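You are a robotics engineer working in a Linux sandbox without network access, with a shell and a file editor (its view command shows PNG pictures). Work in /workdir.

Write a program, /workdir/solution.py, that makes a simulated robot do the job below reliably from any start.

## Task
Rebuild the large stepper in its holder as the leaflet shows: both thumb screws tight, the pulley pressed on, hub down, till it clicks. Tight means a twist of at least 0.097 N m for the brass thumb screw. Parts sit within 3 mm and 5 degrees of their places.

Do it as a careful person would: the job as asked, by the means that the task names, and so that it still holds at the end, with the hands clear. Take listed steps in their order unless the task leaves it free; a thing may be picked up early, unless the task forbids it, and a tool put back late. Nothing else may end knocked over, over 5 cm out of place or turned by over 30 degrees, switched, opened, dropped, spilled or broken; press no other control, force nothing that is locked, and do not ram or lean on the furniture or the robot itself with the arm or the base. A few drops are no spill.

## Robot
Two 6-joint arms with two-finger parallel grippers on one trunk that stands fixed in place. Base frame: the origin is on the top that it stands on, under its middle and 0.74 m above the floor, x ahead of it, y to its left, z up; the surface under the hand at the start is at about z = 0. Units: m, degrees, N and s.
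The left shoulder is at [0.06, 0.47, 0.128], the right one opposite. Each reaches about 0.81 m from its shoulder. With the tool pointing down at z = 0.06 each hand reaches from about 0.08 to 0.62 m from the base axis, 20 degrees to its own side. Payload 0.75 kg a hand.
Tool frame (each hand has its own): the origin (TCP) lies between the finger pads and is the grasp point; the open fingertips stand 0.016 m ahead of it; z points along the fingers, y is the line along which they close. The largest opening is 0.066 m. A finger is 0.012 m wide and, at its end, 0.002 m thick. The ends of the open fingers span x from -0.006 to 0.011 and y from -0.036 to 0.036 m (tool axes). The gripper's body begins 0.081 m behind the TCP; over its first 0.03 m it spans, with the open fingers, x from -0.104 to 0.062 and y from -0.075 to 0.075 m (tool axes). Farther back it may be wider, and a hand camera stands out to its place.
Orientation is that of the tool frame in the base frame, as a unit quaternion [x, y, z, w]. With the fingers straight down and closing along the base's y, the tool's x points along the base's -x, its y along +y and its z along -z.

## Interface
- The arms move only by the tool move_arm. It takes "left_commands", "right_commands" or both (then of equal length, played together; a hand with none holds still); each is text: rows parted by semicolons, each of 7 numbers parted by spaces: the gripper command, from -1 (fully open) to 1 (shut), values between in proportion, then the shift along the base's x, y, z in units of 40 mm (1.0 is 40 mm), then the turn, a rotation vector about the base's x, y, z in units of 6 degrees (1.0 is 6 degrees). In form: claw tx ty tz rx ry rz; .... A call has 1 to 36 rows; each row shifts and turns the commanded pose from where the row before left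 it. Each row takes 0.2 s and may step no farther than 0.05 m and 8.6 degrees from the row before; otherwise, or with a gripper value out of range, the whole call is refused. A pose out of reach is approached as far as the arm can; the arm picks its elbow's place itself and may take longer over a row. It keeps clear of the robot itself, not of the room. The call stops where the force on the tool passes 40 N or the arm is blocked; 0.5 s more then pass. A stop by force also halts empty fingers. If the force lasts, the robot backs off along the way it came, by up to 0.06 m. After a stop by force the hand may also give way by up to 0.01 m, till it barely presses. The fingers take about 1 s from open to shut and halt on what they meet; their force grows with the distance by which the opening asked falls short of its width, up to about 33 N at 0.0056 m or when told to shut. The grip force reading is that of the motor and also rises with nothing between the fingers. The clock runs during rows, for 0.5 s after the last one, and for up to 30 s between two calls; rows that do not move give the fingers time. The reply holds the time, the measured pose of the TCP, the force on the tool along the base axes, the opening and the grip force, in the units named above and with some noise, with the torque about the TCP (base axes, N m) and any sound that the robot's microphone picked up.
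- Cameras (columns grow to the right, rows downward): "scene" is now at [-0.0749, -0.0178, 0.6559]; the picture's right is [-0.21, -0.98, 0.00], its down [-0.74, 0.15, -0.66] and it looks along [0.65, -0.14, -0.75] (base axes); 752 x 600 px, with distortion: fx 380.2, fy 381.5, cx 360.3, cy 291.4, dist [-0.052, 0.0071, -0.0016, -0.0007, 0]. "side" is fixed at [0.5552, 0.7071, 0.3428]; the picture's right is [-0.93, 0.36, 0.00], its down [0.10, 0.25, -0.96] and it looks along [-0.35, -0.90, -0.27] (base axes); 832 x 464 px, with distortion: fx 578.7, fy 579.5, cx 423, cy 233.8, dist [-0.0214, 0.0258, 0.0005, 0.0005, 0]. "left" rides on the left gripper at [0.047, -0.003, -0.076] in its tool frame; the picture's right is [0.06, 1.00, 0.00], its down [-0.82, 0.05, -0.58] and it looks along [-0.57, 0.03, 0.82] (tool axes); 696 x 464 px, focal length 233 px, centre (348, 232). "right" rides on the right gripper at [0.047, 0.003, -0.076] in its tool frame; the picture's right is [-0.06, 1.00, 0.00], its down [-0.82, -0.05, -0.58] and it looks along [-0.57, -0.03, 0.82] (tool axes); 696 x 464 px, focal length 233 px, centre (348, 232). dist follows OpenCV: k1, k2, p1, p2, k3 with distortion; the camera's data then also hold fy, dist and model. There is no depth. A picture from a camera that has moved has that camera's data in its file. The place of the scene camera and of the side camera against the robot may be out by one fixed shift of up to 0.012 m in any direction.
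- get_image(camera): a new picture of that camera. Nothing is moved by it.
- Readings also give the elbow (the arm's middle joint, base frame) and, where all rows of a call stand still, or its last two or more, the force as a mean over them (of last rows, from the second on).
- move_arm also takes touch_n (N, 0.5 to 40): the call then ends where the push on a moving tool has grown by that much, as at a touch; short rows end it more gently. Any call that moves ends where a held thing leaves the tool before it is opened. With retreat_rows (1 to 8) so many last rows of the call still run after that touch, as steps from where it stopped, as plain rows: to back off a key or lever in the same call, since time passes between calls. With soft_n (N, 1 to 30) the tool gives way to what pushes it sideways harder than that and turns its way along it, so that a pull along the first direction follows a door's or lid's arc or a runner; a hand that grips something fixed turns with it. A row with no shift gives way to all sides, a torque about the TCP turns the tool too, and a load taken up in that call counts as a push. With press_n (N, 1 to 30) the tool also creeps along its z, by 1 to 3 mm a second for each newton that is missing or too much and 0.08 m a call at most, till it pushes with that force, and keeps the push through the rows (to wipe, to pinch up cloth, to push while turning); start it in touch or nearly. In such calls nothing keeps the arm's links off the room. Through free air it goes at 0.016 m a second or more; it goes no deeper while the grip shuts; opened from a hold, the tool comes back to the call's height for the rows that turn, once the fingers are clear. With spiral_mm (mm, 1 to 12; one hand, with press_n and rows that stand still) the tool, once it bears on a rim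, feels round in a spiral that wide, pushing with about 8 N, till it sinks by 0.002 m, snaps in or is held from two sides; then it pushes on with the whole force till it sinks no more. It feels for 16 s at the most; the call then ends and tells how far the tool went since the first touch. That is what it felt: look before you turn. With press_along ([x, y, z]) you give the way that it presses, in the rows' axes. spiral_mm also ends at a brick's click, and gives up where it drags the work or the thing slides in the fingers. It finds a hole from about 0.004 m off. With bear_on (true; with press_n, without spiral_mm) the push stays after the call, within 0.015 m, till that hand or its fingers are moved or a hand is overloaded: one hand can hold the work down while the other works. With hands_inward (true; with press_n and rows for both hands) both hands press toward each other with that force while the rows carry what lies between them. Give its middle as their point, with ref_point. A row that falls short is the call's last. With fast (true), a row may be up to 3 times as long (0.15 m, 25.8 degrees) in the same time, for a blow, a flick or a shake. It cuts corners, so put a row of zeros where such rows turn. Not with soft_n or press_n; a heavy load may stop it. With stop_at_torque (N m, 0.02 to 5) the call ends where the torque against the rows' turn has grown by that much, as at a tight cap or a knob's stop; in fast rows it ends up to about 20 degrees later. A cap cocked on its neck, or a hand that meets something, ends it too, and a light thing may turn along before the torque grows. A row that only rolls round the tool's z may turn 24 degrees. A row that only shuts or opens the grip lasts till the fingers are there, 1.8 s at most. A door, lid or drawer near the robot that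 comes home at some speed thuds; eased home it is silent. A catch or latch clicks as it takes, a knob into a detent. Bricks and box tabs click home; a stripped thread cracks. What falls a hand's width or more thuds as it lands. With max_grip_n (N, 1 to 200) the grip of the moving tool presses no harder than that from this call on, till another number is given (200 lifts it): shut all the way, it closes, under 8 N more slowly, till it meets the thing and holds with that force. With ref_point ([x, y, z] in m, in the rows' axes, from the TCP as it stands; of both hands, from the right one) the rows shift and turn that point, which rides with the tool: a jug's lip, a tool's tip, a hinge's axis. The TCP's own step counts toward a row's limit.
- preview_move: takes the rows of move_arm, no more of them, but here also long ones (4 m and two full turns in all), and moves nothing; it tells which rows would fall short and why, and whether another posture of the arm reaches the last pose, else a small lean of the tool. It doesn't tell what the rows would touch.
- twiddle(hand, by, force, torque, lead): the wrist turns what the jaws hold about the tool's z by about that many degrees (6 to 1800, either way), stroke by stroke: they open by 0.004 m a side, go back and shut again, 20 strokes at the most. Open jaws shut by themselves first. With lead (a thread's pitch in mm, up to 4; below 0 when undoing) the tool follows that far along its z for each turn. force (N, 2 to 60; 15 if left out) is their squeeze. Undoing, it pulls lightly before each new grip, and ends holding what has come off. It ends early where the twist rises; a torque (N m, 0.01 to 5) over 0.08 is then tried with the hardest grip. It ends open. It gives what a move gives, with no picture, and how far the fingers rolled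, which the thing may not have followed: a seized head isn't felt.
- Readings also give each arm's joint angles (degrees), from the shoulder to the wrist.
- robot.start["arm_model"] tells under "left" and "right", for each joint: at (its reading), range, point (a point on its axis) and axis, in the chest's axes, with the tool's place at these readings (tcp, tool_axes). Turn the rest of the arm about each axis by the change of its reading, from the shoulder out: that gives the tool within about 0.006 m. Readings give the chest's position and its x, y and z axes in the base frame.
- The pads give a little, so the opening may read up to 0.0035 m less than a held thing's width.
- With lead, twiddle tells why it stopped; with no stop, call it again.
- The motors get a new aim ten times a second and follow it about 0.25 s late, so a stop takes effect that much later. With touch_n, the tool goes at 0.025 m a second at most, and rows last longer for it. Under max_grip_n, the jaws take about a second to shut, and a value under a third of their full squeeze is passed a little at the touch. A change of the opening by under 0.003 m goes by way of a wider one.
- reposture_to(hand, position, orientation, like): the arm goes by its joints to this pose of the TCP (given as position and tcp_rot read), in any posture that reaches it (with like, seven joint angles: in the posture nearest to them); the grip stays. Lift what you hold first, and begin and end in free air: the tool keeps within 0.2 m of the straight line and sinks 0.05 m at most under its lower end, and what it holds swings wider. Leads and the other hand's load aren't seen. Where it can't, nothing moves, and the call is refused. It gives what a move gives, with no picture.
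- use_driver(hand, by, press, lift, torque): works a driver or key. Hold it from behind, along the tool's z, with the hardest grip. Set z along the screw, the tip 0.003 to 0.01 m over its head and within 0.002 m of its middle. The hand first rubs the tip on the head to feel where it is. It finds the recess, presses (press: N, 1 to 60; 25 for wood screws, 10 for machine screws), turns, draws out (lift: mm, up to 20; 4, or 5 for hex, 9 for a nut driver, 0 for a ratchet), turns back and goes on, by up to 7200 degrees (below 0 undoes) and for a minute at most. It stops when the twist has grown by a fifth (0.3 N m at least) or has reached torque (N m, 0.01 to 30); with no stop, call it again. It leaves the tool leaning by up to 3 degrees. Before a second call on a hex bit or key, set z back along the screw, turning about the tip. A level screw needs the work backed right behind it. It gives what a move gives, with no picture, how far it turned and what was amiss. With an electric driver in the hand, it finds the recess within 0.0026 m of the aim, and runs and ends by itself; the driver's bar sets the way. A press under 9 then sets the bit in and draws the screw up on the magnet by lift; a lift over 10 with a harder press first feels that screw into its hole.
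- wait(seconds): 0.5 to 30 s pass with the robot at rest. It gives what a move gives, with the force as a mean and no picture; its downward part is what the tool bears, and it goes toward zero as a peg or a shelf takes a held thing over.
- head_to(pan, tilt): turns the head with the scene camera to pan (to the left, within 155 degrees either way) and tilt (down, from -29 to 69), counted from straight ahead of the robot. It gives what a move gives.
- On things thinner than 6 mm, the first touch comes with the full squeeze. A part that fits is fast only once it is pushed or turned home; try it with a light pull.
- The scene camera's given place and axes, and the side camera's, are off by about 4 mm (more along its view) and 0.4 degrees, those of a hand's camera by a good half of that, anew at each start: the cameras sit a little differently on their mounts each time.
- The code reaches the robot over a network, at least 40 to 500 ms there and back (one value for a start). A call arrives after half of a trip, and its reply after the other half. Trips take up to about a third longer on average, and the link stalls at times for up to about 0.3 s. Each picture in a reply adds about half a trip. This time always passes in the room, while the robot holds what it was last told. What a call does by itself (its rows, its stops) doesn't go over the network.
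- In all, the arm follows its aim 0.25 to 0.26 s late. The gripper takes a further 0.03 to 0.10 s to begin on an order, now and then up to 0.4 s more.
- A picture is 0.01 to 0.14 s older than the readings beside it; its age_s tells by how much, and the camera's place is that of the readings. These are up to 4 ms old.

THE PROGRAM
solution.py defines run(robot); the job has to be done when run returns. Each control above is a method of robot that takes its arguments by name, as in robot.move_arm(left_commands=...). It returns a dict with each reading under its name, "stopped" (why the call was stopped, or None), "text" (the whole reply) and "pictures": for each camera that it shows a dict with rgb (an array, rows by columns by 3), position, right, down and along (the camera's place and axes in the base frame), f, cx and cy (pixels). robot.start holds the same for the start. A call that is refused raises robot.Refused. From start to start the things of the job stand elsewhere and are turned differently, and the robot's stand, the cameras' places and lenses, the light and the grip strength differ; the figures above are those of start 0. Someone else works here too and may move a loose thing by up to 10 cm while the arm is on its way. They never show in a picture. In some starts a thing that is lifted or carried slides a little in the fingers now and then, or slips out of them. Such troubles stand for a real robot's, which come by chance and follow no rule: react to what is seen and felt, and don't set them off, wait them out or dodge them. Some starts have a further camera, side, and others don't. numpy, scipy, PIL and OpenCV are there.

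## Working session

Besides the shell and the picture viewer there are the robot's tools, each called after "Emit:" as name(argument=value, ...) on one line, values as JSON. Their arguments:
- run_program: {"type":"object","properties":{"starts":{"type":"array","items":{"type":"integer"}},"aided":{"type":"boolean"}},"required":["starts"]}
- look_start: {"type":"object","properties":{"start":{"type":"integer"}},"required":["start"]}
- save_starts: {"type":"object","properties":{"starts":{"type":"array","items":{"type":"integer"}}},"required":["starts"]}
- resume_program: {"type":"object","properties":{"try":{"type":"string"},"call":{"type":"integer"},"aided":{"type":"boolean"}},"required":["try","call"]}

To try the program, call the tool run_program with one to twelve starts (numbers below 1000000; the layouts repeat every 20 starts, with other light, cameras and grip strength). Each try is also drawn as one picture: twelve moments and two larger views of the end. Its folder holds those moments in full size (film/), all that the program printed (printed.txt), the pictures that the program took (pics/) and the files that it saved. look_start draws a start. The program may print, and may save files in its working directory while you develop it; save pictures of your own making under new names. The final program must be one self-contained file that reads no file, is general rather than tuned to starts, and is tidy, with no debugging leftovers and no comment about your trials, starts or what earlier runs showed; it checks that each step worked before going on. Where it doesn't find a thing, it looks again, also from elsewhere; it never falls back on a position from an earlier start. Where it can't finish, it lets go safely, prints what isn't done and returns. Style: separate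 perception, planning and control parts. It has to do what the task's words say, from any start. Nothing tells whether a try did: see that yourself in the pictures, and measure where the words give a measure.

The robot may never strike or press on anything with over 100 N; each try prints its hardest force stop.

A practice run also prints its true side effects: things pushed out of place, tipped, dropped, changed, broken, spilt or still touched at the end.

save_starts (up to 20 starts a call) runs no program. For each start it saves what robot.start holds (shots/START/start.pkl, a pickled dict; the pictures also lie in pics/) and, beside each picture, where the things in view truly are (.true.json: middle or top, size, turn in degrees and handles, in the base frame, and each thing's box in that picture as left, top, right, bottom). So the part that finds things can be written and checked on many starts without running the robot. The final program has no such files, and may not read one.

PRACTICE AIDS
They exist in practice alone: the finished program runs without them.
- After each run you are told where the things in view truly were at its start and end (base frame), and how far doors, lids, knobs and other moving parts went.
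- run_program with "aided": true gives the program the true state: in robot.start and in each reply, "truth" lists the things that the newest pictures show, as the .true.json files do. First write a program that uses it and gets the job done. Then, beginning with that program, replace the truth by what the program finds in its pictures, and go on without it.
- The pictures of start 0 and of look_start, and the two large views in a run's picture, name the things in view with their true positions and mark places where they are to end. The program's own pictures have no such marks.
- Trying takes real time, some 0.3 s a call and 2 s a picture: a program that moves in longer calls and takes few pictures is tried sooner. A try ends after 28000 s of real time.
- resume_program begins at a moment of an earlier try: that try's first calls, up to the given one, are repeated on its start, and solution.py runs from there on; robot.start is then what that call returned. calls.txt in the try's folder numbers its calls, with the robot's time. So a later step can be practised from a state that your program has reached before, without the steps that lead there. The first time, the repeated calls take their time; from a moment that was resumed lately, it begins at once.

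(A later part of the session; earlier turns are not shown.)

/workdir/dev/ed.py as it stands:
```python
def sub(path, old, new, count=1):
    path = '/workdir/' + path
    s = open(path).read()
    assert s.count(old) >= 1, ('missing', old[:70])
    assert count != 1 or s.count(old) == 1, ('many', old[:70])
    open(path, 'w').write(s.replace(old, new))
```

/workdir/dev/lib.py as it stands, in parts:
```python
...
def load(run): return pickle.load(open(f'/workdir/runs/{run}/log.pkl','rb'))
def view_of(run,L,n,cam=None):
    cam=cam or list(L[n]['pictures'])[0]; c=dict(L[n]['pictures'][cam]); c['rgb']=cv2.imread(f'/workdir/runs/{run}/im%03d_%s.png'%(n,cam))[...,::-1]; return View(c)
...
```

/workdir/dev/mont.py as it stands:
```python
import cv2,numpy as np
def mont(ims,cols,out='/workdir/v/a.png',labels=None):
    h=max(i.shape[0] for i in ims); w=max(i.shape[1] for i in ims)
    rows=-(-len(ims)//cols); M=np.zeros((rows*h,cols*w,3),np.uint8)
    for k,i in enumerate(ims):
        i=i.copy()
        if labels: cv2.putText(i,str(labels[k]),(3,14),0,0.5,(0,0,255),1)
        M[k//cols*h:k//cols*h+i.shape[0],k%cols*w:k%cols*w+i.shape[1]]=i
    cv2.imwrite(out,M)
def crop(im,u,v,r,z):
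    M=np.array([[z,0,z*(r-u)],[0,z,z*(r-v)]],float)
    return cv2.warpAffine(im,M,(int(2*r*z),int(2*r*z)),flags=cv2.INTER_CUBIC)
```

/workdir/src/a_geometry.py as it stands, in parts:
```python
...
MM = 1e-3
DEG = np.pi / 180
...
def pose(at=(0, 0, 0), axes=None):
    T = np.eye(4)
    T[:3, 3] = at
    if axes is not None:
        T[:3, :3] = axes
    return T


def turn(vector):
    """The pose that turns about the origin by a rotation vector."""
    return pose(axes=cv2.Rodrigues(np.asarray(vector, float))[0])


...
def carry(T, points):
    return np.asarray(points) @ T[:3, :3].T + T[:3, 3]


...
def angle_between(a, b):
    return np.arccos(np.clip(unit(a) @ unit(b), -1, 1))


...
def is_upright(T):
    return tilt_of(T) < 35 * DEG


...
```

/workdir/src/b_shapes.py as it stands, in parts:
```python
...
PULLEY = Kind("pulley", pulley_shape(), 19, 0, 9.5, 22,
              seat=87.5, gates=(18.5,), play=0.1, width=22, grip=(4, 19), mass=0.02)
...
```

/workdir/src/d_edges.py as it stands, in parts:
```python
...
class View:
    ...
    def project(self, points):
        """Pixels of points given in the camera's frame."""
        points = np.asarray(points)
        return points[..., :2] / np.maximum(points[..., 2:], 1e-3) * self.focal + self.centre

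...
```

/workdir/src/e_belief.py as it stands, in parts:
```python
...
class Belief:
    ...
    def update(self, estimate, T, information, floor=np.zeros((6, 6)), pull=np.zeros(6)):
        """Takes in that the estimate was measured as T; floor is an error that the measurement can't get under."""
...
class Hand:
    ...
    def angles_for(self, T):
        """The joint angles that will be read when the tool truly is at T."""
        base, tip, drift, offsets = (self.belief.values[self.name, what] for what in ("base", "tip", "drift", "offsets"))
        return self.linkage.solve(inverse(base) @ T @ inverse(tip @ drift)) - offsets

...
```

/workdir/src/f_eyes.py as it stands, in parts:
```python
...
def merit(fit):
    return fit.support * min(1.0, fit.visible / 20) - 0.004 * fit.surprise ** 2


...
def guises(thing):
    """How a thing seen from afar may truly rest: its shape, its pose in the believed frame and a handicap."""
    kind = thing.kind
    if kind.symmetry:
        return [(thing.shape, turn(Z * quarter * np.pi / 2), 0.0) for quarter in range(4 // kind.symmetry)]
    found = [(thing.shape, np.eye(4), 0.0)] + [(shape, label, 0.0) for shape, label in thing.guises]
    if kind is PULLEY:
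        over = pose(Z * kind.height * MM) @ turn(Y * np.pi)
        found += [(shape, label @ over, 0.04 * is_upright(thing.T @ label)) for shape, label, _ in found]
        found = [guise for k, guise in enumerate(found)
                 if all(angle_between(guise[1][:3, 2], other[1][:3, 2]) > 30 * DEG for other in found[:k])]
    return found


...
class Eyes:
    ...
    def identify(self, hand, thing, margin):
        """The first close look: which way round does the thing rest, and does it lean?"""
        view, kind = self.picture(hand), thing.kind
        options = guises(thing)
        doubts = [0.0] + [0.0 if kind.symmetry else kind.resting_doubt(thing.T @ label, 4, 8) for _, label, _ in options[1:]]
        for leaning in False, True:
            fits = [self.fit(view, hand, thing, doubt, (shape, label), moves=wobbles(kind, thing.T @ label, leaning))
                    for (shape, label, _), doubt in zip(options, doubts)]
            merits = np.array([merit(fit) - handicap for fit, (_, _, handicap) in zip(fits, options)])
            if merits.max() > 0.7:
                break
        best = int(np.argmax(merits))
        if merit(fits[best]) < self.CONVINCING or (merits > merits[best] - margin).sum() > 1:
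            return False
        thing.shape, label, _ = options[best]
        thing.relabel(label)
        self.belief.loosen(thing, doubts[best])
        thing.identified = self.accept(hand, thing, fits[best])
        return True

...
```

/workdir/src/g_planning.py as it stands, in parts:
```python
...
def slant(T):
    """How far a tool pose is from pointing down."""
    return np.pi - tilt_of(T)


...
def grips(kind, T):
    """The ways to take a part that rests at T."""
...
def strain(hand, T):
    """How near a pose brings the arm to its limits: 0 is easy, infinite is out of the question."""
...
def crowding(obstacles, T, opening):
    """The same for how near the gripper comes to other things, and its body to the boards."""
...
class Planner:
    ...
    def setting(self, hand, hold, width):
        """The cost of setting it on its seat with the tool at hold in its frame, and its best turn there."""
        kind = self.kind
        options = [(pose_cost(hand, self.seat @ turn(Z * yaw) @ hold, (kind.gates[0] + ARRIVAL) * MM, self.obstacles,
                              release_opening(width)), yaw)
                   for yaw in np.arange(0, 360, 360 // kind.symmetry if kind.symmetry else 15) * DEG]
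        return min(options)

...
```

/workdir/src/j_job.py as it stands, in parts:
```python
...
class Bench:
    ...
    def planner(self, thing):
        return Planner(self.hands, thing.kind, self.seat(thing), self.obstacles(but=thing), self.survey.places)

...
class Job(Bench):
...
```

Emit:
run_program(starts=[301,302,304,305,306,308,309,310,312,313,314,319])

```text
start 301: the program ran to its end; ended at 694 s after 429 calls; force stops 0; side effects: none; picture: runs/017_start301/film.png
truly, at the start (base frame, m): motor holder middle [0.312, 0.061, 0.009], turned 86.0 degrees; rear end cap middle [0.437, 0.262, 0.018], turned -108.0 degrees; wound stator middle [0.444, 0.177, 0.029], turned 173.0 degrees; toothed rotor middle [0.487, 0.031, 0.043], turned -172.0 degrees; front end cap middle [0.255, -0.222, 0.019], turned -155.0 degrees; brass thumb screw middle [0.4, -0.211, 0.049], turned -97.0 degrees; brass thumb screw middle [0.34, -0.204, 0.049], turned -97.0 degrees; blue belt pulley middle [0.418, 0.088, 0.009], turned -172.0 degrees; large stepper parts board middle [0.341, -0.152, 0.022], turned -97.0 degrees; large stepper parts board middle [0.37, 0.246, 0.005], turned -99.0 degrees; large stepper leaflet middle [0.63, 0.05, 0.133], turned -90.0 degrees
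truly, at the end (base frame, m): motor holder middle [0.312, 0.061, 0.009], turned 86.0 degrees; rear end cap middle [0.315, 0.061, 0.021], turned 85.0 degrees; wound stator middle [0.312, 0.061, 0.048], turned 85.0 degrees; toothed rotor middle [0.312, 0.061, 0.064], turned 171.0 degrees; front end cap middle [0.312, 0.061, 0.076], turned -95.0 degrees; brass thumb screw middle [0.331, 0.038, 0.061], turned -110.0 degrees; brass thumb screw middle [0.292, 0.084, 0.061], turned -93.0 degrees; blue belt pulley middle [0.312, 0.061, 0.097], turned 124.0 degrees; large stepper parts board middle [0.37, 0.246, 0.005], turned -99.0 degrees; large stepper parts board middle [0.34, -0.152, 0.022], turned -97.0 degrees; orange t-shirt middle [0.353, 0.592, 0.048], its own corners (two of the hem, then the upper outer ends) [[0.447, 0.601, 0.008], [0.343, 0.573, 0.006], [0.434, 0.721, 0.016], [0.422, 0.533, 0.005]], the middle of its top edge [0.243, 0.625, 0.009], 12% lying open; large stepper leaflet middle [0.63, 0.05, 0.133], turned -90.0 degrees; white laundry basket middle [0.455, 0.615, 0.043], turned -90.0 degrees; green t-shirt middle [0.561, 0.621, 0.05], its own corners (two of the hem, then the upper outer ends) [[0.463, 0.664, 0.006], [0.495, 0.645, 0.005], [0.464, 0.581, 0.034], [0.465, 0.596, 0.008]], the middle of its top edge [0.62, 0.6, 0.082], 13% lying open
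END left 0 twists [0.105, 0.118] calls 430 robot 694 s real 1353 s cpu 34 s

start 302: the program ran to its end; ended at 728 s after 468 calls; force stops 0; side effects: none; picture: runs/017_start302/film.png
truly, at the start (base frame, m): motor holder middle [0.278, 0.045, 0.009], turned 160.0 degrees; rear end cap middle [0.476, 0.255, 0.015], turned 92.0 degrees; wound stator middle [0.196, 0.273, 0.02], turned -12.0 degrees; toothed rotor middle [0.259, -0.166, 0.052], turned 153.0 degrees; front end cap middle [0.263, -0.081, 0.019], turned -80.0 degrees; brass thumb screw middle [0.42, -0.182, 0.049], turned -90.0 degrees; brass thumb screw middle [0.36, -0.182, 0.049], turned -90.0 degrees; blue belt pulley middle [0.36, -0.116, 0.018], turned 53.0 degrees; large stepper parts board middle [0.355, 0.23, 0.005], turned -90.0 degrees; large stepper parts board middle [0.355, -0.13, 0.022], turned -90.0 degrees; large stepper leaflet middle [0.591, -0.03, 0.133], turned -95.0 degrees
truly, at the end (base frame, m): motor holder middle [0.278, 0.045, 0.009], turned 160.0 degrees; rear end cap middle [0.279, 0.048, 0.021], turned 159.0 degrees; wound stator middle [0.278, 0.045, 0.048], turned 159.0 degrees; toothed rotor middle [0.278, 0.045, 0.064], turned 170.0 degrees; front end cap middle [0.278, 0.045, 0.076], turned -21.0 degrees; brass thumb screw middle [0.306, 0.058, 0.061], turned -161.0 degrees; brass thumb screw middle [0.25, 0.033, 0.061], turned -124.0 degrees; blue belt pulley middle [0.36, -0.116, 0.018], turned 53.0 degrees; large stepper parts board middle [0.355, 0.23, 0.005], turned -90.0 degrees; large stepper parts board middle [0.355, -0.13, 0.022], turned -90.0 degrees; orange t-shirt middle [0.353, 0.592, 0.048], its own corners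 (two of the hem, then the upper outer ends) [[0.447, 0.601, 0.008], [0.343, 0.573, 0.006], [0.434, 0.721, 0.016], [0.422, 0.533, 0.005]], the middle of its top edge [0.243, 0.625, 0.009], 12% lying open; large stepper leaflet middle [0.591, -0.03, 0.133], turned -95.0 degrees; white laundry basket middle [0.455, 0.615, 0.043], turned -90.0 degrees
Trouble: the rear end cap has slid in the fingers
Trouble: the stator isn't where it was seen
Trouble: the right arm was stopped: stopped in row 11 (right hand): the held thing left the tool; the commanded pose is now the measured one
Trouble: the right arm was stopped: stopped in row 7 (right hand): the held thing left the tool; the commanded pose is now the measured one
Trouble: no hand can take the pulley
Trouble: no hand can take the pulley
Trouble: no hand can take the pulley
Trouble: no hand can take the pulley
Not done: install the pulley.
END left 1 twists [0.113, 0.13] calls 469 robot 727 s real 1356 s cpu 44 s

start 304: the program ran to its end; ended at 732 s after 433 calls; force stops 0; side effects: none; picture: runs/017_start304/film.png
truly, at the start (base frame, m): motor holder middle [0.377, 0.051, 0.009], turned -95.0 degrees; rear end cap middle [0.267, 0.093, 0.009], turned -175.0 degrees; wound stator middle [0.436, 0.324, 0.028], turned -47.0 degrees; toothed rotor middle [0.305, 0.242, 0.052], turned -176.0 degrees; front end cap middle [0.305, -0.093, 0.019], turned -66.0 degrees; brass thumb screw middle [0.444, -0.202, 0.049], turned -100.0 degrees; brass thumb screw middle [0.385, -0.191, 0.049], turned -100.0 degrees; blue belt pulley middle [0.24, -0.019, 0.009], turned -149.0 degrees; large stepper parts board middle [0.353, 0.239, 0.005], turned -94.0 degrees; large stepper parts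 board middle [0.39, -0.139, 0.022], turned -100.0 degrees; large stepper leaflet middle [0.625, 0.025, 0.133], turned -90.0 degrees; orange t-shirt middle [0.353, 0.593, 0.048], its own corners (two of the hem, then the upper outer ends) [[0.447, 0.601, 0.008], [0.342, 0.573, 0.006], [0.433, 0.722, 0.016], [0.422, 0.533, 0.005]], the middle of its top edge [0.242, 0.625, 0.009], 12% lying open
truly, at the end (base frame, m): motor holder middle [0.377, 0.051, 0.009], turned -95.0 degrees; rear end cap middle [0.374, 0.051, 0.021], turned -96.0 degrees; wound stator middle [0.377, 0.051, 0.048], turned -96.0 degrees; toothed rotor middle [0.377, 0.051, 0.064], turned 164.0 degrees; front end cap middle [0.377, 0.051, 0.076], turned -96.0 degrees; brass thumb screw middle [0.358, 0.075, 0.061], turned -114.0 degrees; brass thumb screw middle [0.396, 0.027, 0.061], turned -118.0 degrees; blue belt pulley middle [0.24, -0.019, 0.009], turned -149.0 degrees; large stepper parts board middle [0.353, 0.239, 0.005], turned -94.0 degrees; large stepper parts board middle [0.389, -0.139, 0.022], turned -101.0 degrees; orange t-shirt middle [0.353, 0.593, 0.048], its own corners (two of the hem, then the upper outer ends) [[0.447, 0.601, 0.008], [0.342, 0.573, 0.006], [0.433, 0.722, 0.016], [0.422, 0.533, 0.005]], the middle of its top edge [0.242, 0.625, 0.009], 12% lying open; white laundry basket middle [0.455, 0.615, 0.043], turned -90.0 degrees; large stepper leaflet middle [0.625, 0.025, 0.133], turned -90.0 degrees
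Trouble: the stator isn't where it was seen
Trouble: no hand can take the pulley
Trouble: no hand can take the pulley
Trouble: no hand can take the pulley
Trouble: no hand can take the pulley
Not done: install the pulley.
END left 1 twists [0.146, 0.138] calls 434 robot 729 s real 1406 s cpu 41 s

start 305: the program ran to its end; ended at 781 s after 586 calls; force stops 0; side effects: none; picture: runs/017_start305/film.png
truly, at the start (base frame, m): motor holder middle [0.406, -0.057, 0.009], turned -94.0 degrees; rear end cap middle [0.242, 0.056, 0.016], turned 125.0 degrees; wound stator middle [0.381, 0.207, 0.029], turned 118.0 degrees; toothed rotor middle [0.177, -0.025, 0.043], turned 122.0 degrees; front end cap middle [0.168, -0.209, 0.01], turned -136.0 degrees; brass thumb screw middle [0.437, -0.292, 0.049], turned -87.0 degrees; brass thumb screw middle [0.377, -0.295, 0.049], turned -87.0 degrees; blue belt pulley middle [0.312, -0.267, 0.018], turned 72.0 degrees; large stepper parts board middle [0.37, -0.244, 0.022], turned -87.0 degrees; large stepper parts board middle [0.353, 0.131, 0.005], turned -86.0 degrees; large stepper leaflet middle [0.625, -0.019, 0.133], turned -90.0 degrees
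truly, at the end (base frame, m): motor holder middle [0.406, -0.058, 0.009], turned -94.0 degrees; rear end cap middle [0.403, -0.058, 0.021], turned -94.0 degrees; wound stator middle [0.406, -0.058, 0.048], turned 86.0 degrees; toothed rotor middle [0.406, -0.058, 0.064], turned 82.0 degrees; front end cap middle [0.406, -0.057, 0.076], turned -95.0 degrees; brass thumb screw middle [0.426, -0.081, 0.061], turned -112.0 degrees; brass thumb screw middle [0.386, -0.035, 0.061], turned -174.0 degrees; blue belt pulley middle [0.312, -0.267, 0.018], turned 72.0 degrees; large stepper parts board middle [0.37, -0.244, 0.022], turned -87.0 degrees; orange t-shirt middle [0.353, 0.493, 0.048], its own corners (two of the hem, then the upper outer ends) [[0.447, 0.501, 0.008], [0.342, 0.473, 0.006], [0.433, 0.622, 0.016], [0.422, 0.433, 0.005]], the middle of its top edge [0.242, 0.525, 0.009], 12% lying open; large stepper parts board middle [0.353, 0.131, 0.005], turned -86.0 degrees; white laundry basket middle [0.455, 0.515, 0.043], turned -90.0 degrees; green t-shirt middle [0.561, 0.521, 0.05], its own corners (two of the hem, then the upper outer ends) [[0.463, 0.564, 0.006], [0.495, 0.546, 0.005], [0.464, 0.481, 0.034], [0.465, 0.496, 0.008]], the middle of its top edge [0.62, 0.5, 0.082], 13% lying open; large stepper leaflet middle [0.625, -0.019, 0.133], turned -90.0 degrees
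Trouble: the rotor isn't down on its seat
Trouble: the rotor isn't down on its seat
Trouble: the rotor has slid in the fingers
Trouble: the rotor isn't down on its seat
Trouble: no hand can take the pulley
Trouble: no hand can take the pulley
Trouble: no hand can take the pulley
Trouble: no hand can take the pulley
Not done: install the pulley.
END left 1 twists [0.11, 0.138] calls 587 robot 779 s real 1508 s cpu 73 s

start 306: the program ran to its end; ended at 570 s after 406 calls; force stops 0; side effects: none; picture: runs/017_start306/film.png
truly, at the start (base frame, m): motor holder middle [0.419, -0.038, 0.009], turned -4.0 degrees; rear end cap middle [0.267, 0.201, 0.018], turned -117.0 degrees; wound stator middle [0.435, 0.147, 0.029], turned 107.0 degrees; toothed rotor middle [0.223, -0.026, 0.043], turned -42.0 degrees; front end cap middle [0.154, -0.244, 0.01], turned 123.0 degrees; brass thumb screw middle [0.425, -0.306, 0.049], turned -91.0 degrees; brass thumb screw middle [0.365, -0.305, 0.049], turned -91.0 degrees; blue belt pulley middle [0.231, -0.288, 0.009], turned -71.0 degrees; large stepper parts board middle [0.338, 0.144, 0.005], turned -90.0 degrees; large stepper parts board middle [0.361, -0.253, 0.022], turned -91.0 degrees; large stepper leaflet middle [0.612, -0.103, 0.133], turned -89.0 degrees; orange t-shirt middle [0.353, 0.492, 0.048], its own corners (two of the hem, then the upper outer ends) [[0.447, 0.501, 0.008], [0.343, 0.473, 0.006], [0.434, 0.621, 0.016], [0.422, 0.433, 0.005]], the middle of its top edge [0.243, 0.525, 0.009], 12% lying open
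truly, at the end (base frame, m): motor holder middle [0.419, -0.038, 0.009], turned -4.0 degrees; rear end cap middle [0.419, -0.042, 0.021], turned -5.0 degrees; wound stator middle [0.419, -0.038, 0.048], turned -5.0 degrees; toothed rotor middle [0.419, -0.038, 0.064], turned -46.0 degrees; front end cap middle [0.419, -0.038, 0.076], turned 175.0 degrees; brass thumb screw middle [0.443, -0.019, 0.061], turned -90.0 degrees; brass thumb screw middle [0.396, -0.058, 0.061], turned -102.0 degrees; blue belt pulley middle [0.231, -0.288, 0.009], turned -71.0 degrees; large stepper parts board middle [0.36, -0.254, 0.022], turned -91.0 degrees; orange t-shirt middle [0.353, 0.492, 0.048], its own corners (two of the hem, then the upper outer ends) [[0.447, 0.501, 0.008], [0.343, 0.473, 0.006], [0.434, 0.621, 0.016], [0.422, 0.433, 0.005]], the middle of its top edge [0.243, 0.525, 0.009], 12% lying open; large stepper parts board middle [0.338, 0.144, 0.005], turned -90.0 degrees; white laundry basket middle [0.455, 0.515, 0.043], turned -90.0 degrees; large stepper leaflet middle [0.612, -0.103, 0.133], turned -89.0 degrees; green t-shirt middle [0.561, 0.521, 0.05], its own corners (two of the hem, then the upper outer ends) [[0.463, 0.564, 0.006], [0.495, 0.545, 0.005], [0.464, 0.481, 0.034], [0.465, 0.496, 0.008]], the middle of its top edge [0.62, 0.5, 0.082], 13% lying open
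Trouble: no hand can take the pulley
Trouble: no hand can take the pulley
Trouble: no hand can take the pulley
Trouble: no hand can take the pulley
Not done: install the pulley.
END left 1 twists [0.125, 0.12] calls 407 robot 568 s real 1157 s cpu 32 s

start 308: the program ran to its end; ended at 772 s after 454 calls; force stops 0; side effects: none; picture: runs/017_start308/film.png
truly, at the start (base frame, m): motor holder middle [0.392, 0.042, 0.009], turned -86.0 degrees; rear end cap middle [0.228, 0.01, 0.009], turned -179.0 degrees; wound stator middle [0.422, 0.256, 0.029], turned -114.0 degrees; toothed rotor middle [0.324, -0.257, 0.043], turned 86.0 degrees; front end cap middle [0.473, -0.285, 0.01], turned 56.0 degrees; brass thumb screw middle [0.42, -0.182, 0.049], turned -90.0 degrees; brass thumb screw middle [0.36, -0.182, 0.049], turned -90.0 degrees; blue belt pulley middle [0.449, -0.099, 0.018], turned -133.0 degrees; large stepper parts board middle [0.355, -0.13, 0.022], turned -90.0 degrees; large stepper parts board middle [0.34, 0.225, 0.005], turned -82.0 degrees; large stepper leaflet middle [0.619, 0.091, 0.133], turned -94.0 degrees
truly, at the end (base frame, m): motor holder middle [0.392, 0.042, 0.009], turned -86.0 degrees; rear end cap middle [0.389, 0.042, 0.021], turned -86.0 degrees; wound stator middle [0.392, 0.042, 0.048], turned -86.0 degrees; toothed rotor middle [0.392, 0.042, 0.064], turned 149.0 degrees; front end cap middle [0.392, 0.042, 0.076], turned 94.0 degrees; brass thumb screw middle [0.369, 0.062, 0.061], turned -72.0 degrees; brass thumb screw middle [0.415, 0.022, 0.061], turned -128.0 degrees; blue belt pulley middle [0.449, -0.1, 0.018], turned -133.0 degrees; large stepper parts board middle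 [0.34, 0.225, 0.005], turned -82.0 degrees; large stepper parts board middle [0.355, -0.131, 0.022], turned -90.0 degrees; orange t-shirt middle [0.353, 0.592, 0.048], its own corners (two of the hem, then the upper outer ends) [[0.447, 0.601, 0.008], [0.343, 0.573, 0.006], [0.434, 0.721, 0.016], [0.422, 0.533, 0.005]], the middle of its top edge [0.243, 0.625, 0.009], 12% lying open; large stepper leaflet middle [0.619, 0.091, 0.133], turned -94.0 degrees; white laundry basket middle [0.455, 0.615, 0.043], turned -90.0 degrees; green t-shirt middle [0.561, 0.621, 0.05], its own corners (two of the hem, then the upper outer ends) [[0.463, 0.664, 0.006], [0.495, 0.645, 0.005], [0.464, 0.581, 0.034], [0.465, 0.596, 0.008]], the middle of its top edge [0.62, 0.6, 0.082], 13% lying open
Trouble: no hand can take the pulley
Trouble: no hand can take the pulley
Trouble: no hand can take the pulley
Trouble: no hand can take the pulley
Not done: install the pulley.
END left 1 twists [0.118, 0.175] calls 455 robot 769 s real 1491 s cpu 36 s

start 309: the program ran to its end; ended at 226 s after 161 calls; force stops 0; side effects: none; picture: runs/017_start309/film.png
truly, at the start (base frame, m): motor holder middle [0.36, 0.046, 0.009], turned 23.0 degrees; rear end cap middle [0.4, 0.325, 0.018], turned -174.0 degrees; wound stator middle [0.209, 0.09, 0.02], turned -95.0 degrees; toothed rotor middle [0.236, -0.153, 0.043], turned -173.0 degrees; front end cap middle [0.463, -0.304, 0.01], turned -126.0 degrees; brass thumb screw middle [0.42, -0.182, 0.049], turned -90.0 degrees; brass thumb screw middle [0.36, -0.182, 0.049], turned -90.0 degrees; blue belt pulley middle [0.275, 0.175, 0.018], turned -177.0 degrees; large stepper parts board middle [0.355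, -0.13, 0.022], turned -90.0 degrees; large stepper leaflet middle [0.579, 0.071, 0.133], turned -91.0 degrees; large stepper parts board middle [0.341, 0.256, 0.005], turned -82.0 degrees
truly, at the end (base frame, m): motor holder middle [0.36, 0.046, 0.009], turned 23.0 degrees; rear end cap middle [0.362, 0.043, 0.021], turned 23.0 degrees; wound stator middle [0.361, 0.045, 0.048], turned -157.0 degrees; toothed rotor middle [0.361, 0.046, 0.064], turned -134.0 degrees; front end cap middle [0.463, -0.304, 0.01], turned -126.0 degrees; brass thumb screw middle [0.42, -0.182, 0.049], turned -90.0 degrees; brass thumb screw middle [0.36, -0.182, 0.049], turned -90.0 degrees; blue belt pulley middle [0.275, 0.175, 0.018], turned -177.0 degrees; large stepper parts board middle [0.341, 0.256, 0.005], turned -82.0 degrees; large stepper parts board middle [0.355, -0.13, 0.022], turned -90.0 degrees; orange t-shirt middle [0.353, 0.592, 0.048], its own corners (two of the hem, then the upper outer ends) [[0.447, 0.601, 0.008], [0.343, 0.573, 0.006], [0.434, 0.721, 0.016], [0.422, 0.533, 0.005]], the middle of its top edge [0.243, 0.625, 0.009], 12% lying open; large stepper leaflet middle [0.579, 0.071, 0.133], turned -91.0 degrees; white laundry basket middle [0.455, 0.615, 0.043], turned -90.0 degrees
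Trouble: the rear end cap doesn't go in
Trouble: no hand can take the front end cap
Trouble: no hand can take the front end cap
Trouble: no hand can take the front end cap
Trouble: no hand can take the front end cap
Not done: install the front end cap.
Not done: install the thumb screw.
Not done: install the thumb screw.
Not done: tighten the thumb screw.
Not done: tighten the thumb screw.
Not done: install the pulley.
END left 6 twists [] calls 162 robot 224 s real 415 s cpu 22 s

start 310: the program ran to its end; ended at 936 s after 519 calls; force stops 0; side effects: none; picture: runs/017_start310/film.png
truly, at the start (base frame, m): motor holder middle [0.269, 0.03, 0.009], turned 2.0 degrees; rear end cap middle [0.199, 0.195, 0.009], turned -149.0 degrees; wound stator middle [0.433, 0.326, 0.029], turned 154.0 degrees; toothed rotor middle [0.179, -0.156, 0.016], turned -90.0 degrees; front end cap middle [0.468, 0.064, 0.01], turned 84.0 degrees; brass thumb screw middle [0.42, -0.183, 0.049], turned -87.0 degrees; brass thumb screw middle [0.36, -0.187, 0.049], turned -87.0 degrees; blue belt pulley middle [0.383, -0.278, 0.009], turned -173.0 degrees; large stepper parts board middle [0.351, 0.256, 0.005], turned -78.0 degrees; large stepper parts board middle [0.353, -0.135, 0.022], turned -87.0 degrees; large stepper leaflet middle [0.627, 0.049, 0.133], turned -88.0 degrees; orange t-shirt middle [0.353, 0.593, 0.048], its own corners (two of the hem, then the upper outer ends) [[0.447, 0.601, 0.008], [0.342, 0.573, 0.006], [0.433, 0.722, 0.016], [0.422, 0.533, 0.005]], the middle of its top edge [0.242, 0.625, 0.009], 12% lying open; white laundry basket middle [0.455, 0.615, 0.043], turned -90.0 degrees; green t-shirt middle [0.561, 0.621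, 0.05], its own corners (two of the hem, then the upper outer ends) [[0.463, 0.664, 0.006], [0.495, 0.646, 0.005], [0.464, 0.581, 0.034], [0.465, 0.596, 0.008]], the middle of its top edge [0.62, 0.6, 0.082], 13% lying open
truly, at the end (base frame, m): motor holder middle [0.269, 0.03, 0.009], turned 2.0 degrees; rear end cap middle [0.269, 0.026, 0.021], turned 1.0 degrees; wound stator middle [0.269, 0.03, 0.048], turned -179.0 degrees; toothed rotor middle [0.269, 0.03, 0.064], turned -18.0 degrees; front end cap middle [0.269, 0.03, 0.076], turned 1.0 degrees; brass thumb screw middle [0.248, 0.008, 0.061], turned -98.0 degrees; brass thumb screw middle [0.29, 0.051, 0.061], turned -123.0 degrees; blue belt pulley middle [0.383, -0.278, 0.009], turned -173.0 degrees; large stepper parts board middle [0.351, 0.256, 0.005], turned -78.0 degrees; large stepper parts board middle [0.352, -0.135, 0.022], turned -87.0 degrees; orange t-shirt middle [0.353, 0.593, 0.048], its own corners (two of the hem, then the upper outer ends) [[0.447, 0.601, 0.008], [0.342, 0.573, 0.006], [0.433, 0.722, 0.016], [0.422, 0.533, 0.005]], the middle of its top edge [0.242, 0.625, 0.009], 12% lying open; white laundry basket middle [0.455, 0.615, 0.043], turned -90.0 degrees; large stepper leaflet middle [0.627, 0.049, 0.133], turned -88.0 degrees; green t-shirt middle [0.561, 0.621, 0.05], its own corners (two of the hem, then the upper outer ends) [[0.463, 0.664, 0.006], [0.495, 0.646, 0.005], [0.464, 0.581, 0.034], [0.465, 0.596, 0.008]], the middle of its top edge [0.62, 0.6, 0.082], 13% lying open
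Trouble: the left arm was stopped: stopped in row 4 (left hand): the held thing left the tool; the commanded pose is now the measured one
Trouble: no hand can take the pulley
Trouble: no hand can take the pulley
Trouble: no hand can take the pulley
Trouble: no hand can take the pulley
Not done: install the pulley.
A thumb screw is down, but its twist read only 0.089 N m.
END left 1 twists [0.108, 0.089] calls 520 robot 933 s real 1785 s cpu 41 s

start 312: the program ran to its end; ended at 566 s after 421 calls; force stops 0; side effects: none; picture: runs/017_start312/film.png
truly, at the start (base frame, m): motor holder middle [0.373, 0.05, 0.009], turned -89.0 degrees; rear end cap middle [0.369, 0.178, 0.018], turned -96.0 degrees; wound stator middle [0.454, 0.26, 0.029], turned -100.0 degrees; toothed rotor middle [0.491, 0.06, 0.043], turned -116.0 degrees; front end cap middle [0.243, -0.195, 0.017], turned 35.0 degrees; brass thumb screw middle [0.419, -0.191, 0.049], turned -95.0 degrees; brass thumb screw middle [0.359, -0.186, 0.049], turned -95.0 degrees; blue belt pulley middle [0.273, 0.06, 0.009], turned 160.0 degrees; large stepper parts board middle [0.359, -0.134, 0.022], turned -95.0 degrees; large stepper parts board middle [0.404, 0.23, 0.005], turned -93.0 degrees; large stepper leaflet middle [0.63, 0.05, 0.133], turned -90.0 degrees
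truly, at the end (base frame, m): motor holder middle [0.373, 0.05, 0.009], turned -89.0 degrees; rear end cap middle [0.37, 0.05, 0.021], turned -90.0 degrees; wound stator middle [0.374, 0.05, 0.048], turned -90.0 degrees; toothed rotor middle [0.373, 0.05, 0.064], turned -131.0 degrees; front end cap middle [0.374, 0.05, 0.076], turned -90.0 degrees; brass thumb screw middle [0.352, 0.072, 0.061], turned -152.0 degrees; brass thumb screw middle [0.395, 0.028, 0.061], turned -94.0 degrees; blue belt pulley middle [0.273, 0.06, 0.009], turned 160.0 degrees; large stepper parts board middle [0.404, 0.23, 0.005], turned -93.0 degrees; large stepper parts board middle [0.359, -0.135, 0.022], turned -95.0 degrees; orange t-shirt middle [0.353, 0.592, 0.048], its own corners (two of the hem, then the upper outer ends) [[0.447, 0.601, 0.008], [0.343, 0.573, 0.006], [0.434, 0.721, 0.016], [0.422, 0.533, 0.005]], the middle of its top edge [0.243, 0.625, 0.009], 12% lying open; white laundry basket middle [0.455, 0.615, 0.043], turned -90.0 degrees; large stepper leaflet middle [0.63, 0.05, 0.133], turned -90.0 degrees; green t-shirt middle [0.561, 0.621, 0.05], its own corners (two of the hem, then the upper outer ends) [[0.463, 0.664, 0.006], [0.495, 0.645, 0.005], [0.464, 0.581, 0.034], [0.465, 0.596, 0.008]], the middle of its top edge [0.62, 0.6, 0.082], 13% lying open
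Trouble: no hand can take the pulley
Trouble: no hand can take the pulley
Trouble: no hand can take the pulley
Trouble: no hand can take the pulley
Not done: install the pulley.
END left 1 twists [0.117, 0.114] calls 422 robot 564 s real 1133 s cpu 36 s

start 313: the program ran to its end; ended at 581 s after 409 calls; force stops 0; side effects: none; picture: runs/017_start313/film.png
truly, at the start (base frame, m): motor holder middle [0.308, 0.058, 0.009], turned -175.0 degrees; rear end cap middle [0.379, 0.172, 0.018], turned -105.0 degrees; wound stator middle [0.43, 0.308, 0.027], turned -6.0 degrees; toothed rotor middle [0.492, 0.213, 0.043], turned -121.0 degrees; front end cap middle [0.394, -0.274, 0.01], turned -42.0 degrees; brass thumb screw middle [0.42, -0.182, 0.049], turned -90.0 degrees; brass thumb screw middle [0.36, -0.182, 0.049], turned -90.0 degrees; blue belt pulley middle [0.141, 0.083, 0.009], turned 26.0 degrees; large stepper parts board middle [0.355, -0.13, 0.022], turned -90.0 degrees; large stepper parts board middle [0.337, 0.225, 0.005], turned -92.0 degrees; large stepper leaflet middle [0.63, 0.05, 0.133], turned -90.0 degrees
truly, at the end (base frame, m): motor holder middle [0.308, 0.058, 0.009], turned -175.0 degrees; rear end cap middle [0.308, 0.061, 0.021], turned -175.0 degrees; wound stator middle [0.308, 0.058, 0.048], turned 5.0 degrees; toothed rotor middle [0.308, 0.058, 0.064], turned -147.0 degrees; front end cap middle [0.308, 0.058, 0.076], turned 4.0 degrees; brass thumb screw middle [0.328, 0.081, 0.061], turned -138.0 degrees; brass thumb screw middle [0.288, 0.035, 0.061], turned -117.0 degrees; blue belt pulley middle [0.141, 0.083, 0.009], turned 26.0 degrees; large stepper parts board middle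 [0.337, 0.225, 0.005], turned -92.0 degrees; large stepper parts board middle [0.354, -0.13, 0.022], turned -90.0 degrees; orange t-shirt middle [0.353, 0.593, 0.048], its own corners (two of the hem, then the upper outer ends) [[0.447, 0.601, 0.008], [0.342, 0.573, 0.006], [0.433, 0.722, 0.016], [0.422, 0.533, 0.005]], the middle of its top edge [0.242, 0.625, 0.009], 12% lying open; white laundry basket middle [0.455, 0.615, 0.043], turned -90.0 degrees; large stepper leaflet middle [0.63, 0.05, 0.133], turned -90.0 degrees; green t-shirt middle [0.561, 0.621, 0.05], its own corners (two of the hem, then the upper outer ends) [[0.463, 0.664, 0.006], [0.495, 0.646, 0.005], [0.464, 0.581, 0.034], [0.465, 0.596, 0.008]], the middle of its top edge [0.62, 0.6, 0.082], 13% lying open
Trouble: the rotor isn't down on its seat
Trouble: no hand can take the pulley
Trouble: no hand can take the pulley
Trouble: no hand can take the pulley
Trouble: no hand can take the pulley
Not done: install the pulley.
END left 1 twists [0.135, 0.103] calls 410 robot 580 s real 1125 s cpu 37 s

start 314: the program ran to its end; ended at 607 s after 429 calls; force stops 0; side effects: none; picture: runs/017_start314/film.png
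truly, at the start (base frame, m): motor holder middle [0.34, 0.045, 0.009], turned -94.0 degrees; rear end cap middle [0.225, 0.244, 0.018], turned -113.0 degrees; wound stator middle [0.376, 0.176, 0.029], turned -173.0 degrees; toothed rotor middle [0.369, -0.063, 0.052], turned -51.0 degrees; front end cap middle [0.141, 0.011, 0.01], turned -3.0 degrees; brass thumb screw middle [0.366, -0.18, 0.049], turned -85.0 degrees; brass thumb screw middle [0.306, -0.185, 0.049], turned -85.0 degrees; blue belt pulley middle [0.271, -0.219, 0.018], turned 132.0 degrees; large stepper parts board middle [0.318, 0.24, 0.005], turned -95.0 degrees; large stepper leaflet middle [0.577, 0.057, 0.133], turned -88.0 degrees; large stepper parts board middle [0.297, -0.134, 0.022], turned -85.0 degrees
truly, at the end (base frame, m): motor holder middle [0.34, 0.046, 0.009], turned -94.0 degrees; rear end cap middle [0.336, 0.046, 0.021], turned -95.0 degrees; wound stator middle [0.34, 0.046, 0.048], turned 85.0 degrees; toothed rotor middle [0.34, 0.045, 0.064], turned -56.0 degrees; front end cap middle [0.34, 0.045, 0.076], turned -95.0 degrees; brass thumb screw middle [0.32, 0.069, 0.061], turned -92.0 degrees; brass thumb screw middle [0.359, 0.022, 0.061], turned -111.0 degrees; blue belt pulley middle [0.271, -0.219, 0.018], turned 132.0 degrees; large stepper parts board middle [0.318, 0.24, 0.005], turned -95.0 degrees; large stepper parts board middle [0.297, -0.134, 0.022], turned -85.0 degrees; orange t-shirt middle [0.303, 0.592, 0.048], its own corners (two of the hem, then the upper outer ends) [[0.397, 0.601, 0.008], [0.293, 0.573, 0.006], [0.384, 0.721, 0.016], [0.372, 0.533, 0.005]], the middle of its top edge [0.193, 0.625, 0.009], 12% lying open; large stepper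 leaflet middle [0.577, 0.057, 0.133], turned -88.0 degrees; white laundry basket middle [0.405, 0.615, 0.043], turned -90.0 degrees; green t-shirt middle [0.511, 0.621, 0.05], its own corners (two of the hem, then the upper outer ends) [[0.413, 0.664, 0.006], [0.445, 0.645, 0.005], [0.414, 0.581, 0.034], [0.415, 0.596, 0.008]], the middle of its top edge [0.57, 0.6, 0.082], 13% lying open
Trouble: no hand can take the pulley
Trouble: no hand can take the pulley
Trouble: no hand can take the pulley
Trouble: no hand can take the pulley
Not done: install the pulley.
END left 1 twists [0.109, 0.118] calls 430 robot 605 s real 1214 s cpu 38 s

start 319: the program ran to its end; ended at 849 s after 522 calls; force stops 0; side effects: none; picture: runs/017_start319/film.png
truly, at the start (base frame, m): motor holder middle [0.324, 0.049, 0.009], turned 0.0 degrees; rear end cap middle [0.24, 0.157, 0.016], turned -169.0 degrees; wound stator middle [0.35, 0.202, 0.029], turned -142.0 degrees; toothed rotor middle [0.494, -0.288, 0.016], turned 21.0 degrees; front end cap middle [0.179, -0.243, 0.01], turned 61.0 degrees; brass thumb screw middle [0.42, -0.182, 0.049], turned -90.0 degrees; brass thumb screw middle [0.36, -0.182, 0.049], turned -90.0 degrees; blue belt pulley middle [0.335, -0.048, 0.018], turned 18.0 degrees; large stepper parts board middle [0.355, -0.13, 0.022], turned -90.0 degrees; large stepper parts board middle [0.344, 0.234, 0.005], turned -82.0 degrees; large stepper leaflet middle [0.605, 0.073, 0.133], turned -90.0 degrees
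truly, at the end (base frame, m): motor holder middle [0.324, 0.049, 0.009], turned 0.0 degrees; rear end cap middle [0.324, 0.045, 0.021], turned 0.0 degrees; wound stator middle [0.324, 0.048, 0.048], turned -180.0 degrees; toothed rotor middle [0.324, 0.048, 0.064], turned 101.0 degrees; front end cap middle [0.324, 0.048, 0.076], turned 0.0 degrees; brass thumb screw middle [0.302, 0.027, 0.061], turned -114.0 degrees; brass thumb screw middle [0.345, 0.07, 0.061], turned -88.0 degrees; blue belt pulley middle [0.335, -0.049, 0.018], turned 18.0 degrees; large stepper parts board middle [0.344, 0.234, 0.005], turned -82.0 degrees; large stepper parts board middle [0.355, -0.131, 0.022], turned -90.0 degrees; orange t-shirt middle [0.353, 0.592, 0.048], its own corners (two of the hem, then the upper outer ends) [[0.447, 0.601, 0.008], [0.343, 0.573, 0.006], [0.434, 0.721, 0.016], [0.422, 0.533, 0.005]], the middle of its top edge [0.243, 0.625, 0.009], 12% lying open; large stepper leaflet middle [0.605, 0.073, 0.133], turned -90.0 degrees; white laundry basket middle [0.455, 0.615, 0.043], turned -90.0 degrees; green t-shirt middle [0.561, 0.621, 0.05], its own corners (two of the hem, then the upper outer ends) [[0.463, 0.664, 0.006], [0.495, 0.645, 0.005], [0.464, 0.581, 0.034], [0.465, 0.596, 0.008]], the middle of its top edge [0.62, 0.6, 0.082], 13% lying open
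Trouble: the stator doesn't go in
Trouble: no hand can take the pulley
Trouble: no hand can take the pulley
Trouble: no hand can take the pulley
Trouble: no hand can take the pulley
Not done: install the pulley.
A thumb screw is down, but its twist read only 0.088 N m.
END left 1 twists [0.088, 0.121] calls 523 robot 846 s real 1619 s cpu 47 s
```

```bash
cd /workdir; for s in 301 302 304 305 306 308 310 312 313 314 319; do echo -n "$s "; grep -E "IDENT pulley" runs/017_start$s/trace.txt | cut -c1-170 | head -3; done; grep -E "IDENT|TROUBLE" runs/017_start309/trace.txt | cut -c1-170
```

```text
301 [405  650] IDENT pulley True True [412.  94.   9.] tilt 0 yaw 0 [0.86 0.38 0.42 0.81]
302 [463  720] IDENT pulley True True [ 360. -111.   16.] tilt 179 yaw -171 [0.76 0.46 0.45 0.86]
304 [426  716] IDENT pulley False False [241. -18.  14.] tilt 0 yaw 0 [0.9  0.39 0.9  0.41]
[428  721] IDENT pulley True True [245. -17.   5.] tilt 179 yaw 104 [0.75 0.46 0.87 0.41]
305 [581  773] IDENT pulley True True [ 303. -269.   18.] tilt 177 yaw 143 [0.83 0.42 0.86 0.38]
306 [399  556] IDENT pulley False False [ 230. -285.   14.] tilt 0 yaw 0 [0.85 0.37 0.43 0.84]
[401  561] IDENT pulley True True [ 233. -287.    8.] tilt 175 yaw -166 [0.74 0.4  0.44 0.79]
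308 [449  762] IDENT pulley True True [ 443. -104.   18.] tilt 177 yaw 86 [0.86 0.35 0.9  0.35]
310 [512  919] IDENT pulley False False [ 381. -278.   14.] tilt 0 yaw 0 [0.83 0.35 0.36 0.85]
[514  924] IDENT pulley True True [ 386. -279.    7.] tilt 174 yaw 96 [0.83 0.35 0.36 0.9 ]
312 [414  552] IDENT pulley False False [271.  59.  14.] tilt 0 yaw -0 [0.83 0.39 0.83 0.43]
[416  557] IDENT pulley True True [274.  59.   6.] tilt 179 yaw 33 [0.77 0.4  0.86 0.41]
313 [404  572] IDENT pulley True True [143.  83.  10.] tilt 176 yaw 168 [0.73 0.8 ]
314 [424  599] IDENT pulley True True [ 268. -219.   16.] tilt 177 yaw 144 [0.75 0.34 0.83 0.39]
319 [517  838] IDENT pulley True True [334. -45.  15.] tilt 179 yaw -128 [0.75 0.86]
[ 12   26] IDENT rear end cap True True [402. 323.  18.] tilt 1 yaw -174 [0.84 0.62 0.78 0.61]
[ 62   78] TROUBLE the rear end cap doesn't go in
[ 97  134] IDENT stator True True [209.  92.  20.] tilt 1 yaw 84 [0.82 0.65]
[125  180] IDENT rotor True True [ 242. -150.   28.] tilt 0 yaw 0 [0.73 0.34]
[156  218] IDENT front end cap True True [ 470. -300.    9.] tilt 0 yaw 55 [0.87 0.66]
[156  218] TROUBLE no hand can take the front end cap
[159  224] TROUBLE no hand can take the front end cap
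[160  224] TROUBLE no hand can take the front end cap
[161  224] TROUBLE no hand can take the front end cap
```

```bash
cd /workdir/dev && cat > x.py <<'E'
from lib import *
ims=[]
for run,n in (('017_start302',463),('017_start304',428),('017_start314',424),('017_start319',517),('017_start301',405),('017_start301',413),('017_start301',420),('017_start301',424)):
    L,D=load(run); ds=[d for d in D if d['n']>=n and d['kind']=='pulley']; d=ds[0]; n=d['n']
    v=view_of(run,L,n); c=v.project(carry(d['T'],Z*.0095)); r=.018/np.linalg.norm(d['T'][:3,3])*v.focal
    ims.append(crop((255*(v.rgb[...,::-1]/255).clip(0,1)**0.6).astype(np.uint8),*c,r,170/r))
mont([cv2.resize(i,(340,340)) for i in ims],4)
E
python x.py
```

```text
(no output)
```

View /workdir/v/a.png

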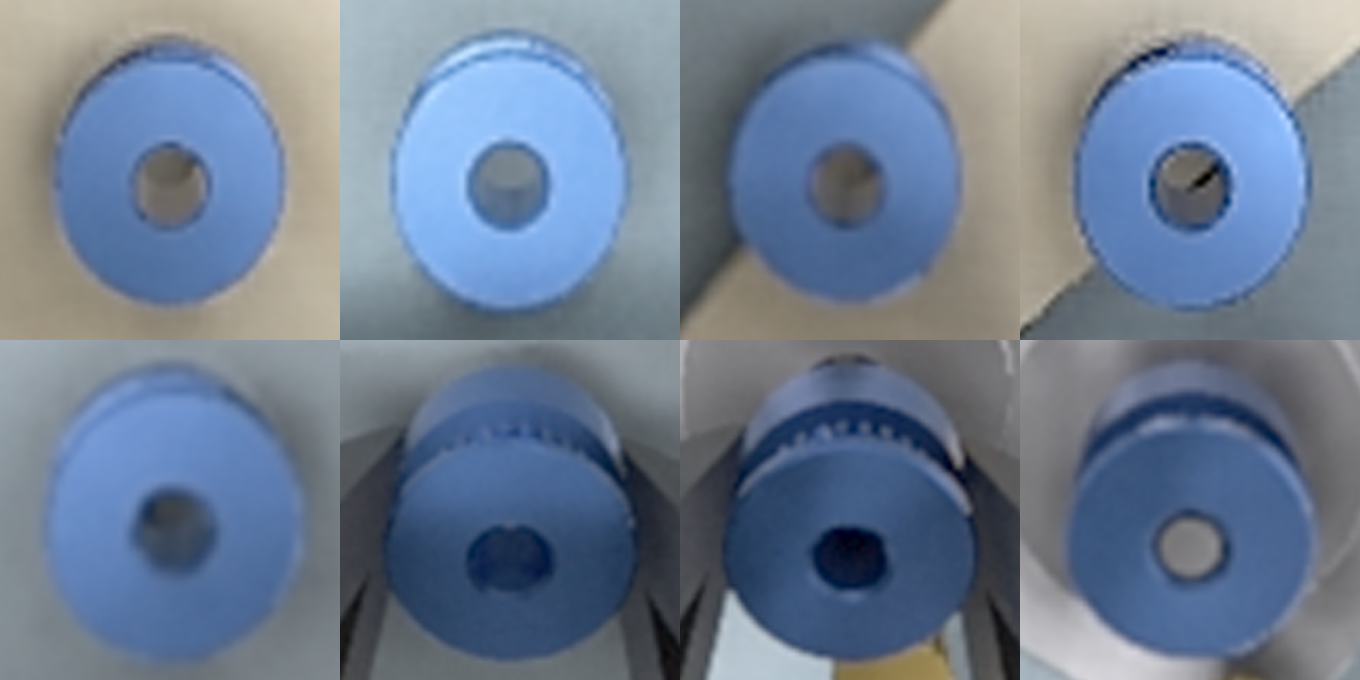

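```bash
cd /workdir/dev && python - <<'E'
from ed import sub
sub('src/f_eyes.py','''    """How a thing seen from afar may truly rest: its shape, its pose in the believed frame and a handicap."""
    kind = thing.kind
    if kind.symmetry:
        return [(thing.shape, turn(Z * quarter * np.pi / 2), 0.0) for quarter in range(4 // kind.symmetry)]
    found = [(thing.shape, np.eye(4), 0.0)] + [(shape, label, 0.0) for shape, label in thing.guises]
    if kind is PULLEY:
        over = pose(Z * kind.height * MM) @ turn(Y * np.pi)
        found += [(shape, label @ over, 0.04 * is_upright(thing.T @ label)) for shape, label, _ in found]
        found = [guise for k, guise in enumerate(found)
                 if all(angle_between(guise[1][:3, 2], other[1][:3, 2]) > 30 * DEG for other in found[:k])]
    return found
''','''    """How a thing seen from afar may truly rest: its shape and its pose in the believed frame."""
    if thing.kind.symmetry:
        return [(thing.shape, turn(Z * quarter * np.pi / 2)) for quarter in range(4 // thing.kind.symmetry)]
    return [(thing.shape, np.eye(4))] + thing.guises
''')
sub('src/f_eyes.py',"for _, label, _ in options[1:]]","for _, label in options[1:]]")
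sub('src/f_eyes.py',"for (shape, label, _), doubt in zip","for (shape, label), doubt in zip")
sub('src/f_eyes.py',"np.array([merit(fit) - handicap for fit, (_, _, handicap) in zip(fits, options)])","np.array([merit(fit) for fit in fits])")
sub('src/f_eyes.py',"thing.shape, label, _ = options[best]","thing.shape, label = options[best]")
E
cat >> lib.py <<'E'
class _U(pickle.Unpickler):
    def persistent_load(s,k): return None if k in('REC','START') else globals()[k]
def job_at(run,n):
    import __main__
    for k,v in list(globals().items()):
        if isinstance(v,type): setattr(__main__,k,v)
    job=Job.__new__(Job); vars(job).update(_U(open(f'/workdir/runs/{run}/check%03d.pkl'%n,'rb')).load()); return job
E
cat > x.py <<'E'
from lib import *
job=job_at('017_start309',159); th=job.front
print(th.T[:3,3].round(3), job.survey.leaflet, [(c.min(0).round(2),c.max(0).round(2)) for c in job.survey.clutter])
P=job.planner(th)
for g in grips(th.kind,th.T):
    T=th.T@g.T; h=job.hands[1]
    if abs(slant(T)/DEG-10)<3: print((h.angles_for(T)/DEG).round(), strain(h,T), crowding(P.obstacles,T,.066), P.setting(h,g.T,g.width))
E
python x.py; cd ..; grep -E "LOWER|TROUBLE|SETTLE|==" runs/017_start309/trace.txt | sed -n 1,24p | cut -c1-150
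```

```text
[ 0.47 -0.3  -0.  ] Leaflet(T=array([[ 1.  ,  0.03,  0.  ,  0.49],
       [-0.03,  1.  ,  0.  , -0.03],
       [ 0.  ,  0.  ,  1.  ,  0.  ],
       [ 0.  ,  0.  ,  0.  ,  1.  ]]), width=np.float64(0.6360000000000006)) [(array([0.55, 0.44, 0.09]), array([0.68, 0.46, 0.09])), (array([ 0.54, -0.46,  0.09]), array([ 0.68, -0.43,  0.09])), (array([0.06, 0.39, 0.09]), array([0.17, 0.46, 0.09])), (array([ 0.06, -0.46,  0.09]), array([ 0.17, -0.39,  0.09]))]
[ 19.  21. 102.   8.  51. -44.] 0.036769322557000064 inf (inf, np.float64(0.0))
[  18.   29.   89.    9.   71. -134.] 0.11180020177190658 inf (inf, np.float64(0.0))
[ 24.  31.  86.  -5.  74. 147.] 0.13306411876495733 inf (inf, np.float64(0.0))
[ 26.  23.  99. -10.  56.  63.] 0.05240002155342241 inf (inf, np.float64(0.0))
[  0    0] == find ['holder']
[  4    8] == install ['rear end cap']
[  4    8] == check_motor []
[ 10   22] == inspect ['rear end cap']
[ 21   40] == set_in ['rear end cap']
[ 30   54] LOWER rear end cap to [ 0.1 -0.1 -1.2] got [ 0.3 -0.2  3.4 -1.9 -0.2  0.1]
[ 34   57] LOWER rear end cap to [-0.   0.  -1.2] got [ 0.4 -0.9  3.2 -3.  -0.5  0.3]
[ 38   60] LOWER rear end cap to [ 0.1 -0.8 -1.2] got [ 0.8 -2.9  4.8 -1.3 -0.1  0.1]
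[ 42   63] LOWER rear end cap to [ 0.6  0.5 -1.2] got [ 0.4 -0.4  3.9 -0.8  0.1 -0.1]
[ 48   67] LOWER rear end cap to [-0.7 -0.  -1.2] got [ 0.3 -1.9  2.8 -5.7 -0.7  0.2]
[ 52   70] LOWER rear end cap to [ 0.6 -0.5 -1.2] got [ 0.7 -0.4  4.4 -0.3  0.2 -0.1]
[ 58   75] LOWER rear end cap to [-0.2  0.7 -1.2] got [ 0.3  0.5  2.7 -0.2  0.4 -0. ]
[ 62   78] LOWER rear end cap to [-0.4 -0.6 -1.2] got [-0.1 -2.8  3.2 -5.7  0.5 -0. ]
[ 62   78] TROUBLE the rear end cap doesn't go in
[ 62   78] == recover []
[ 65   86] == install ['rear end cap']
[ 65   86] == put_down ['rear end cap']
[ 70   95] == let_go ['rear end cap']
[ 74   99] == install ['rear end cap']
[ 74   99] == check_motor []
[ 85  116] == set_in ['rear end cap']
[ 91  125] LOWER rear end cap to [ 0.  -0.  -1.2] got [ 0.5  0.   0.4 -0.2 -0.8  0.2]
[ 91  125] == let_go ['rear end cap']
[ 95  129] SETTLE rear end cap [ 0.4  0.   0.6 -0.4 -0.6  0.1]
```

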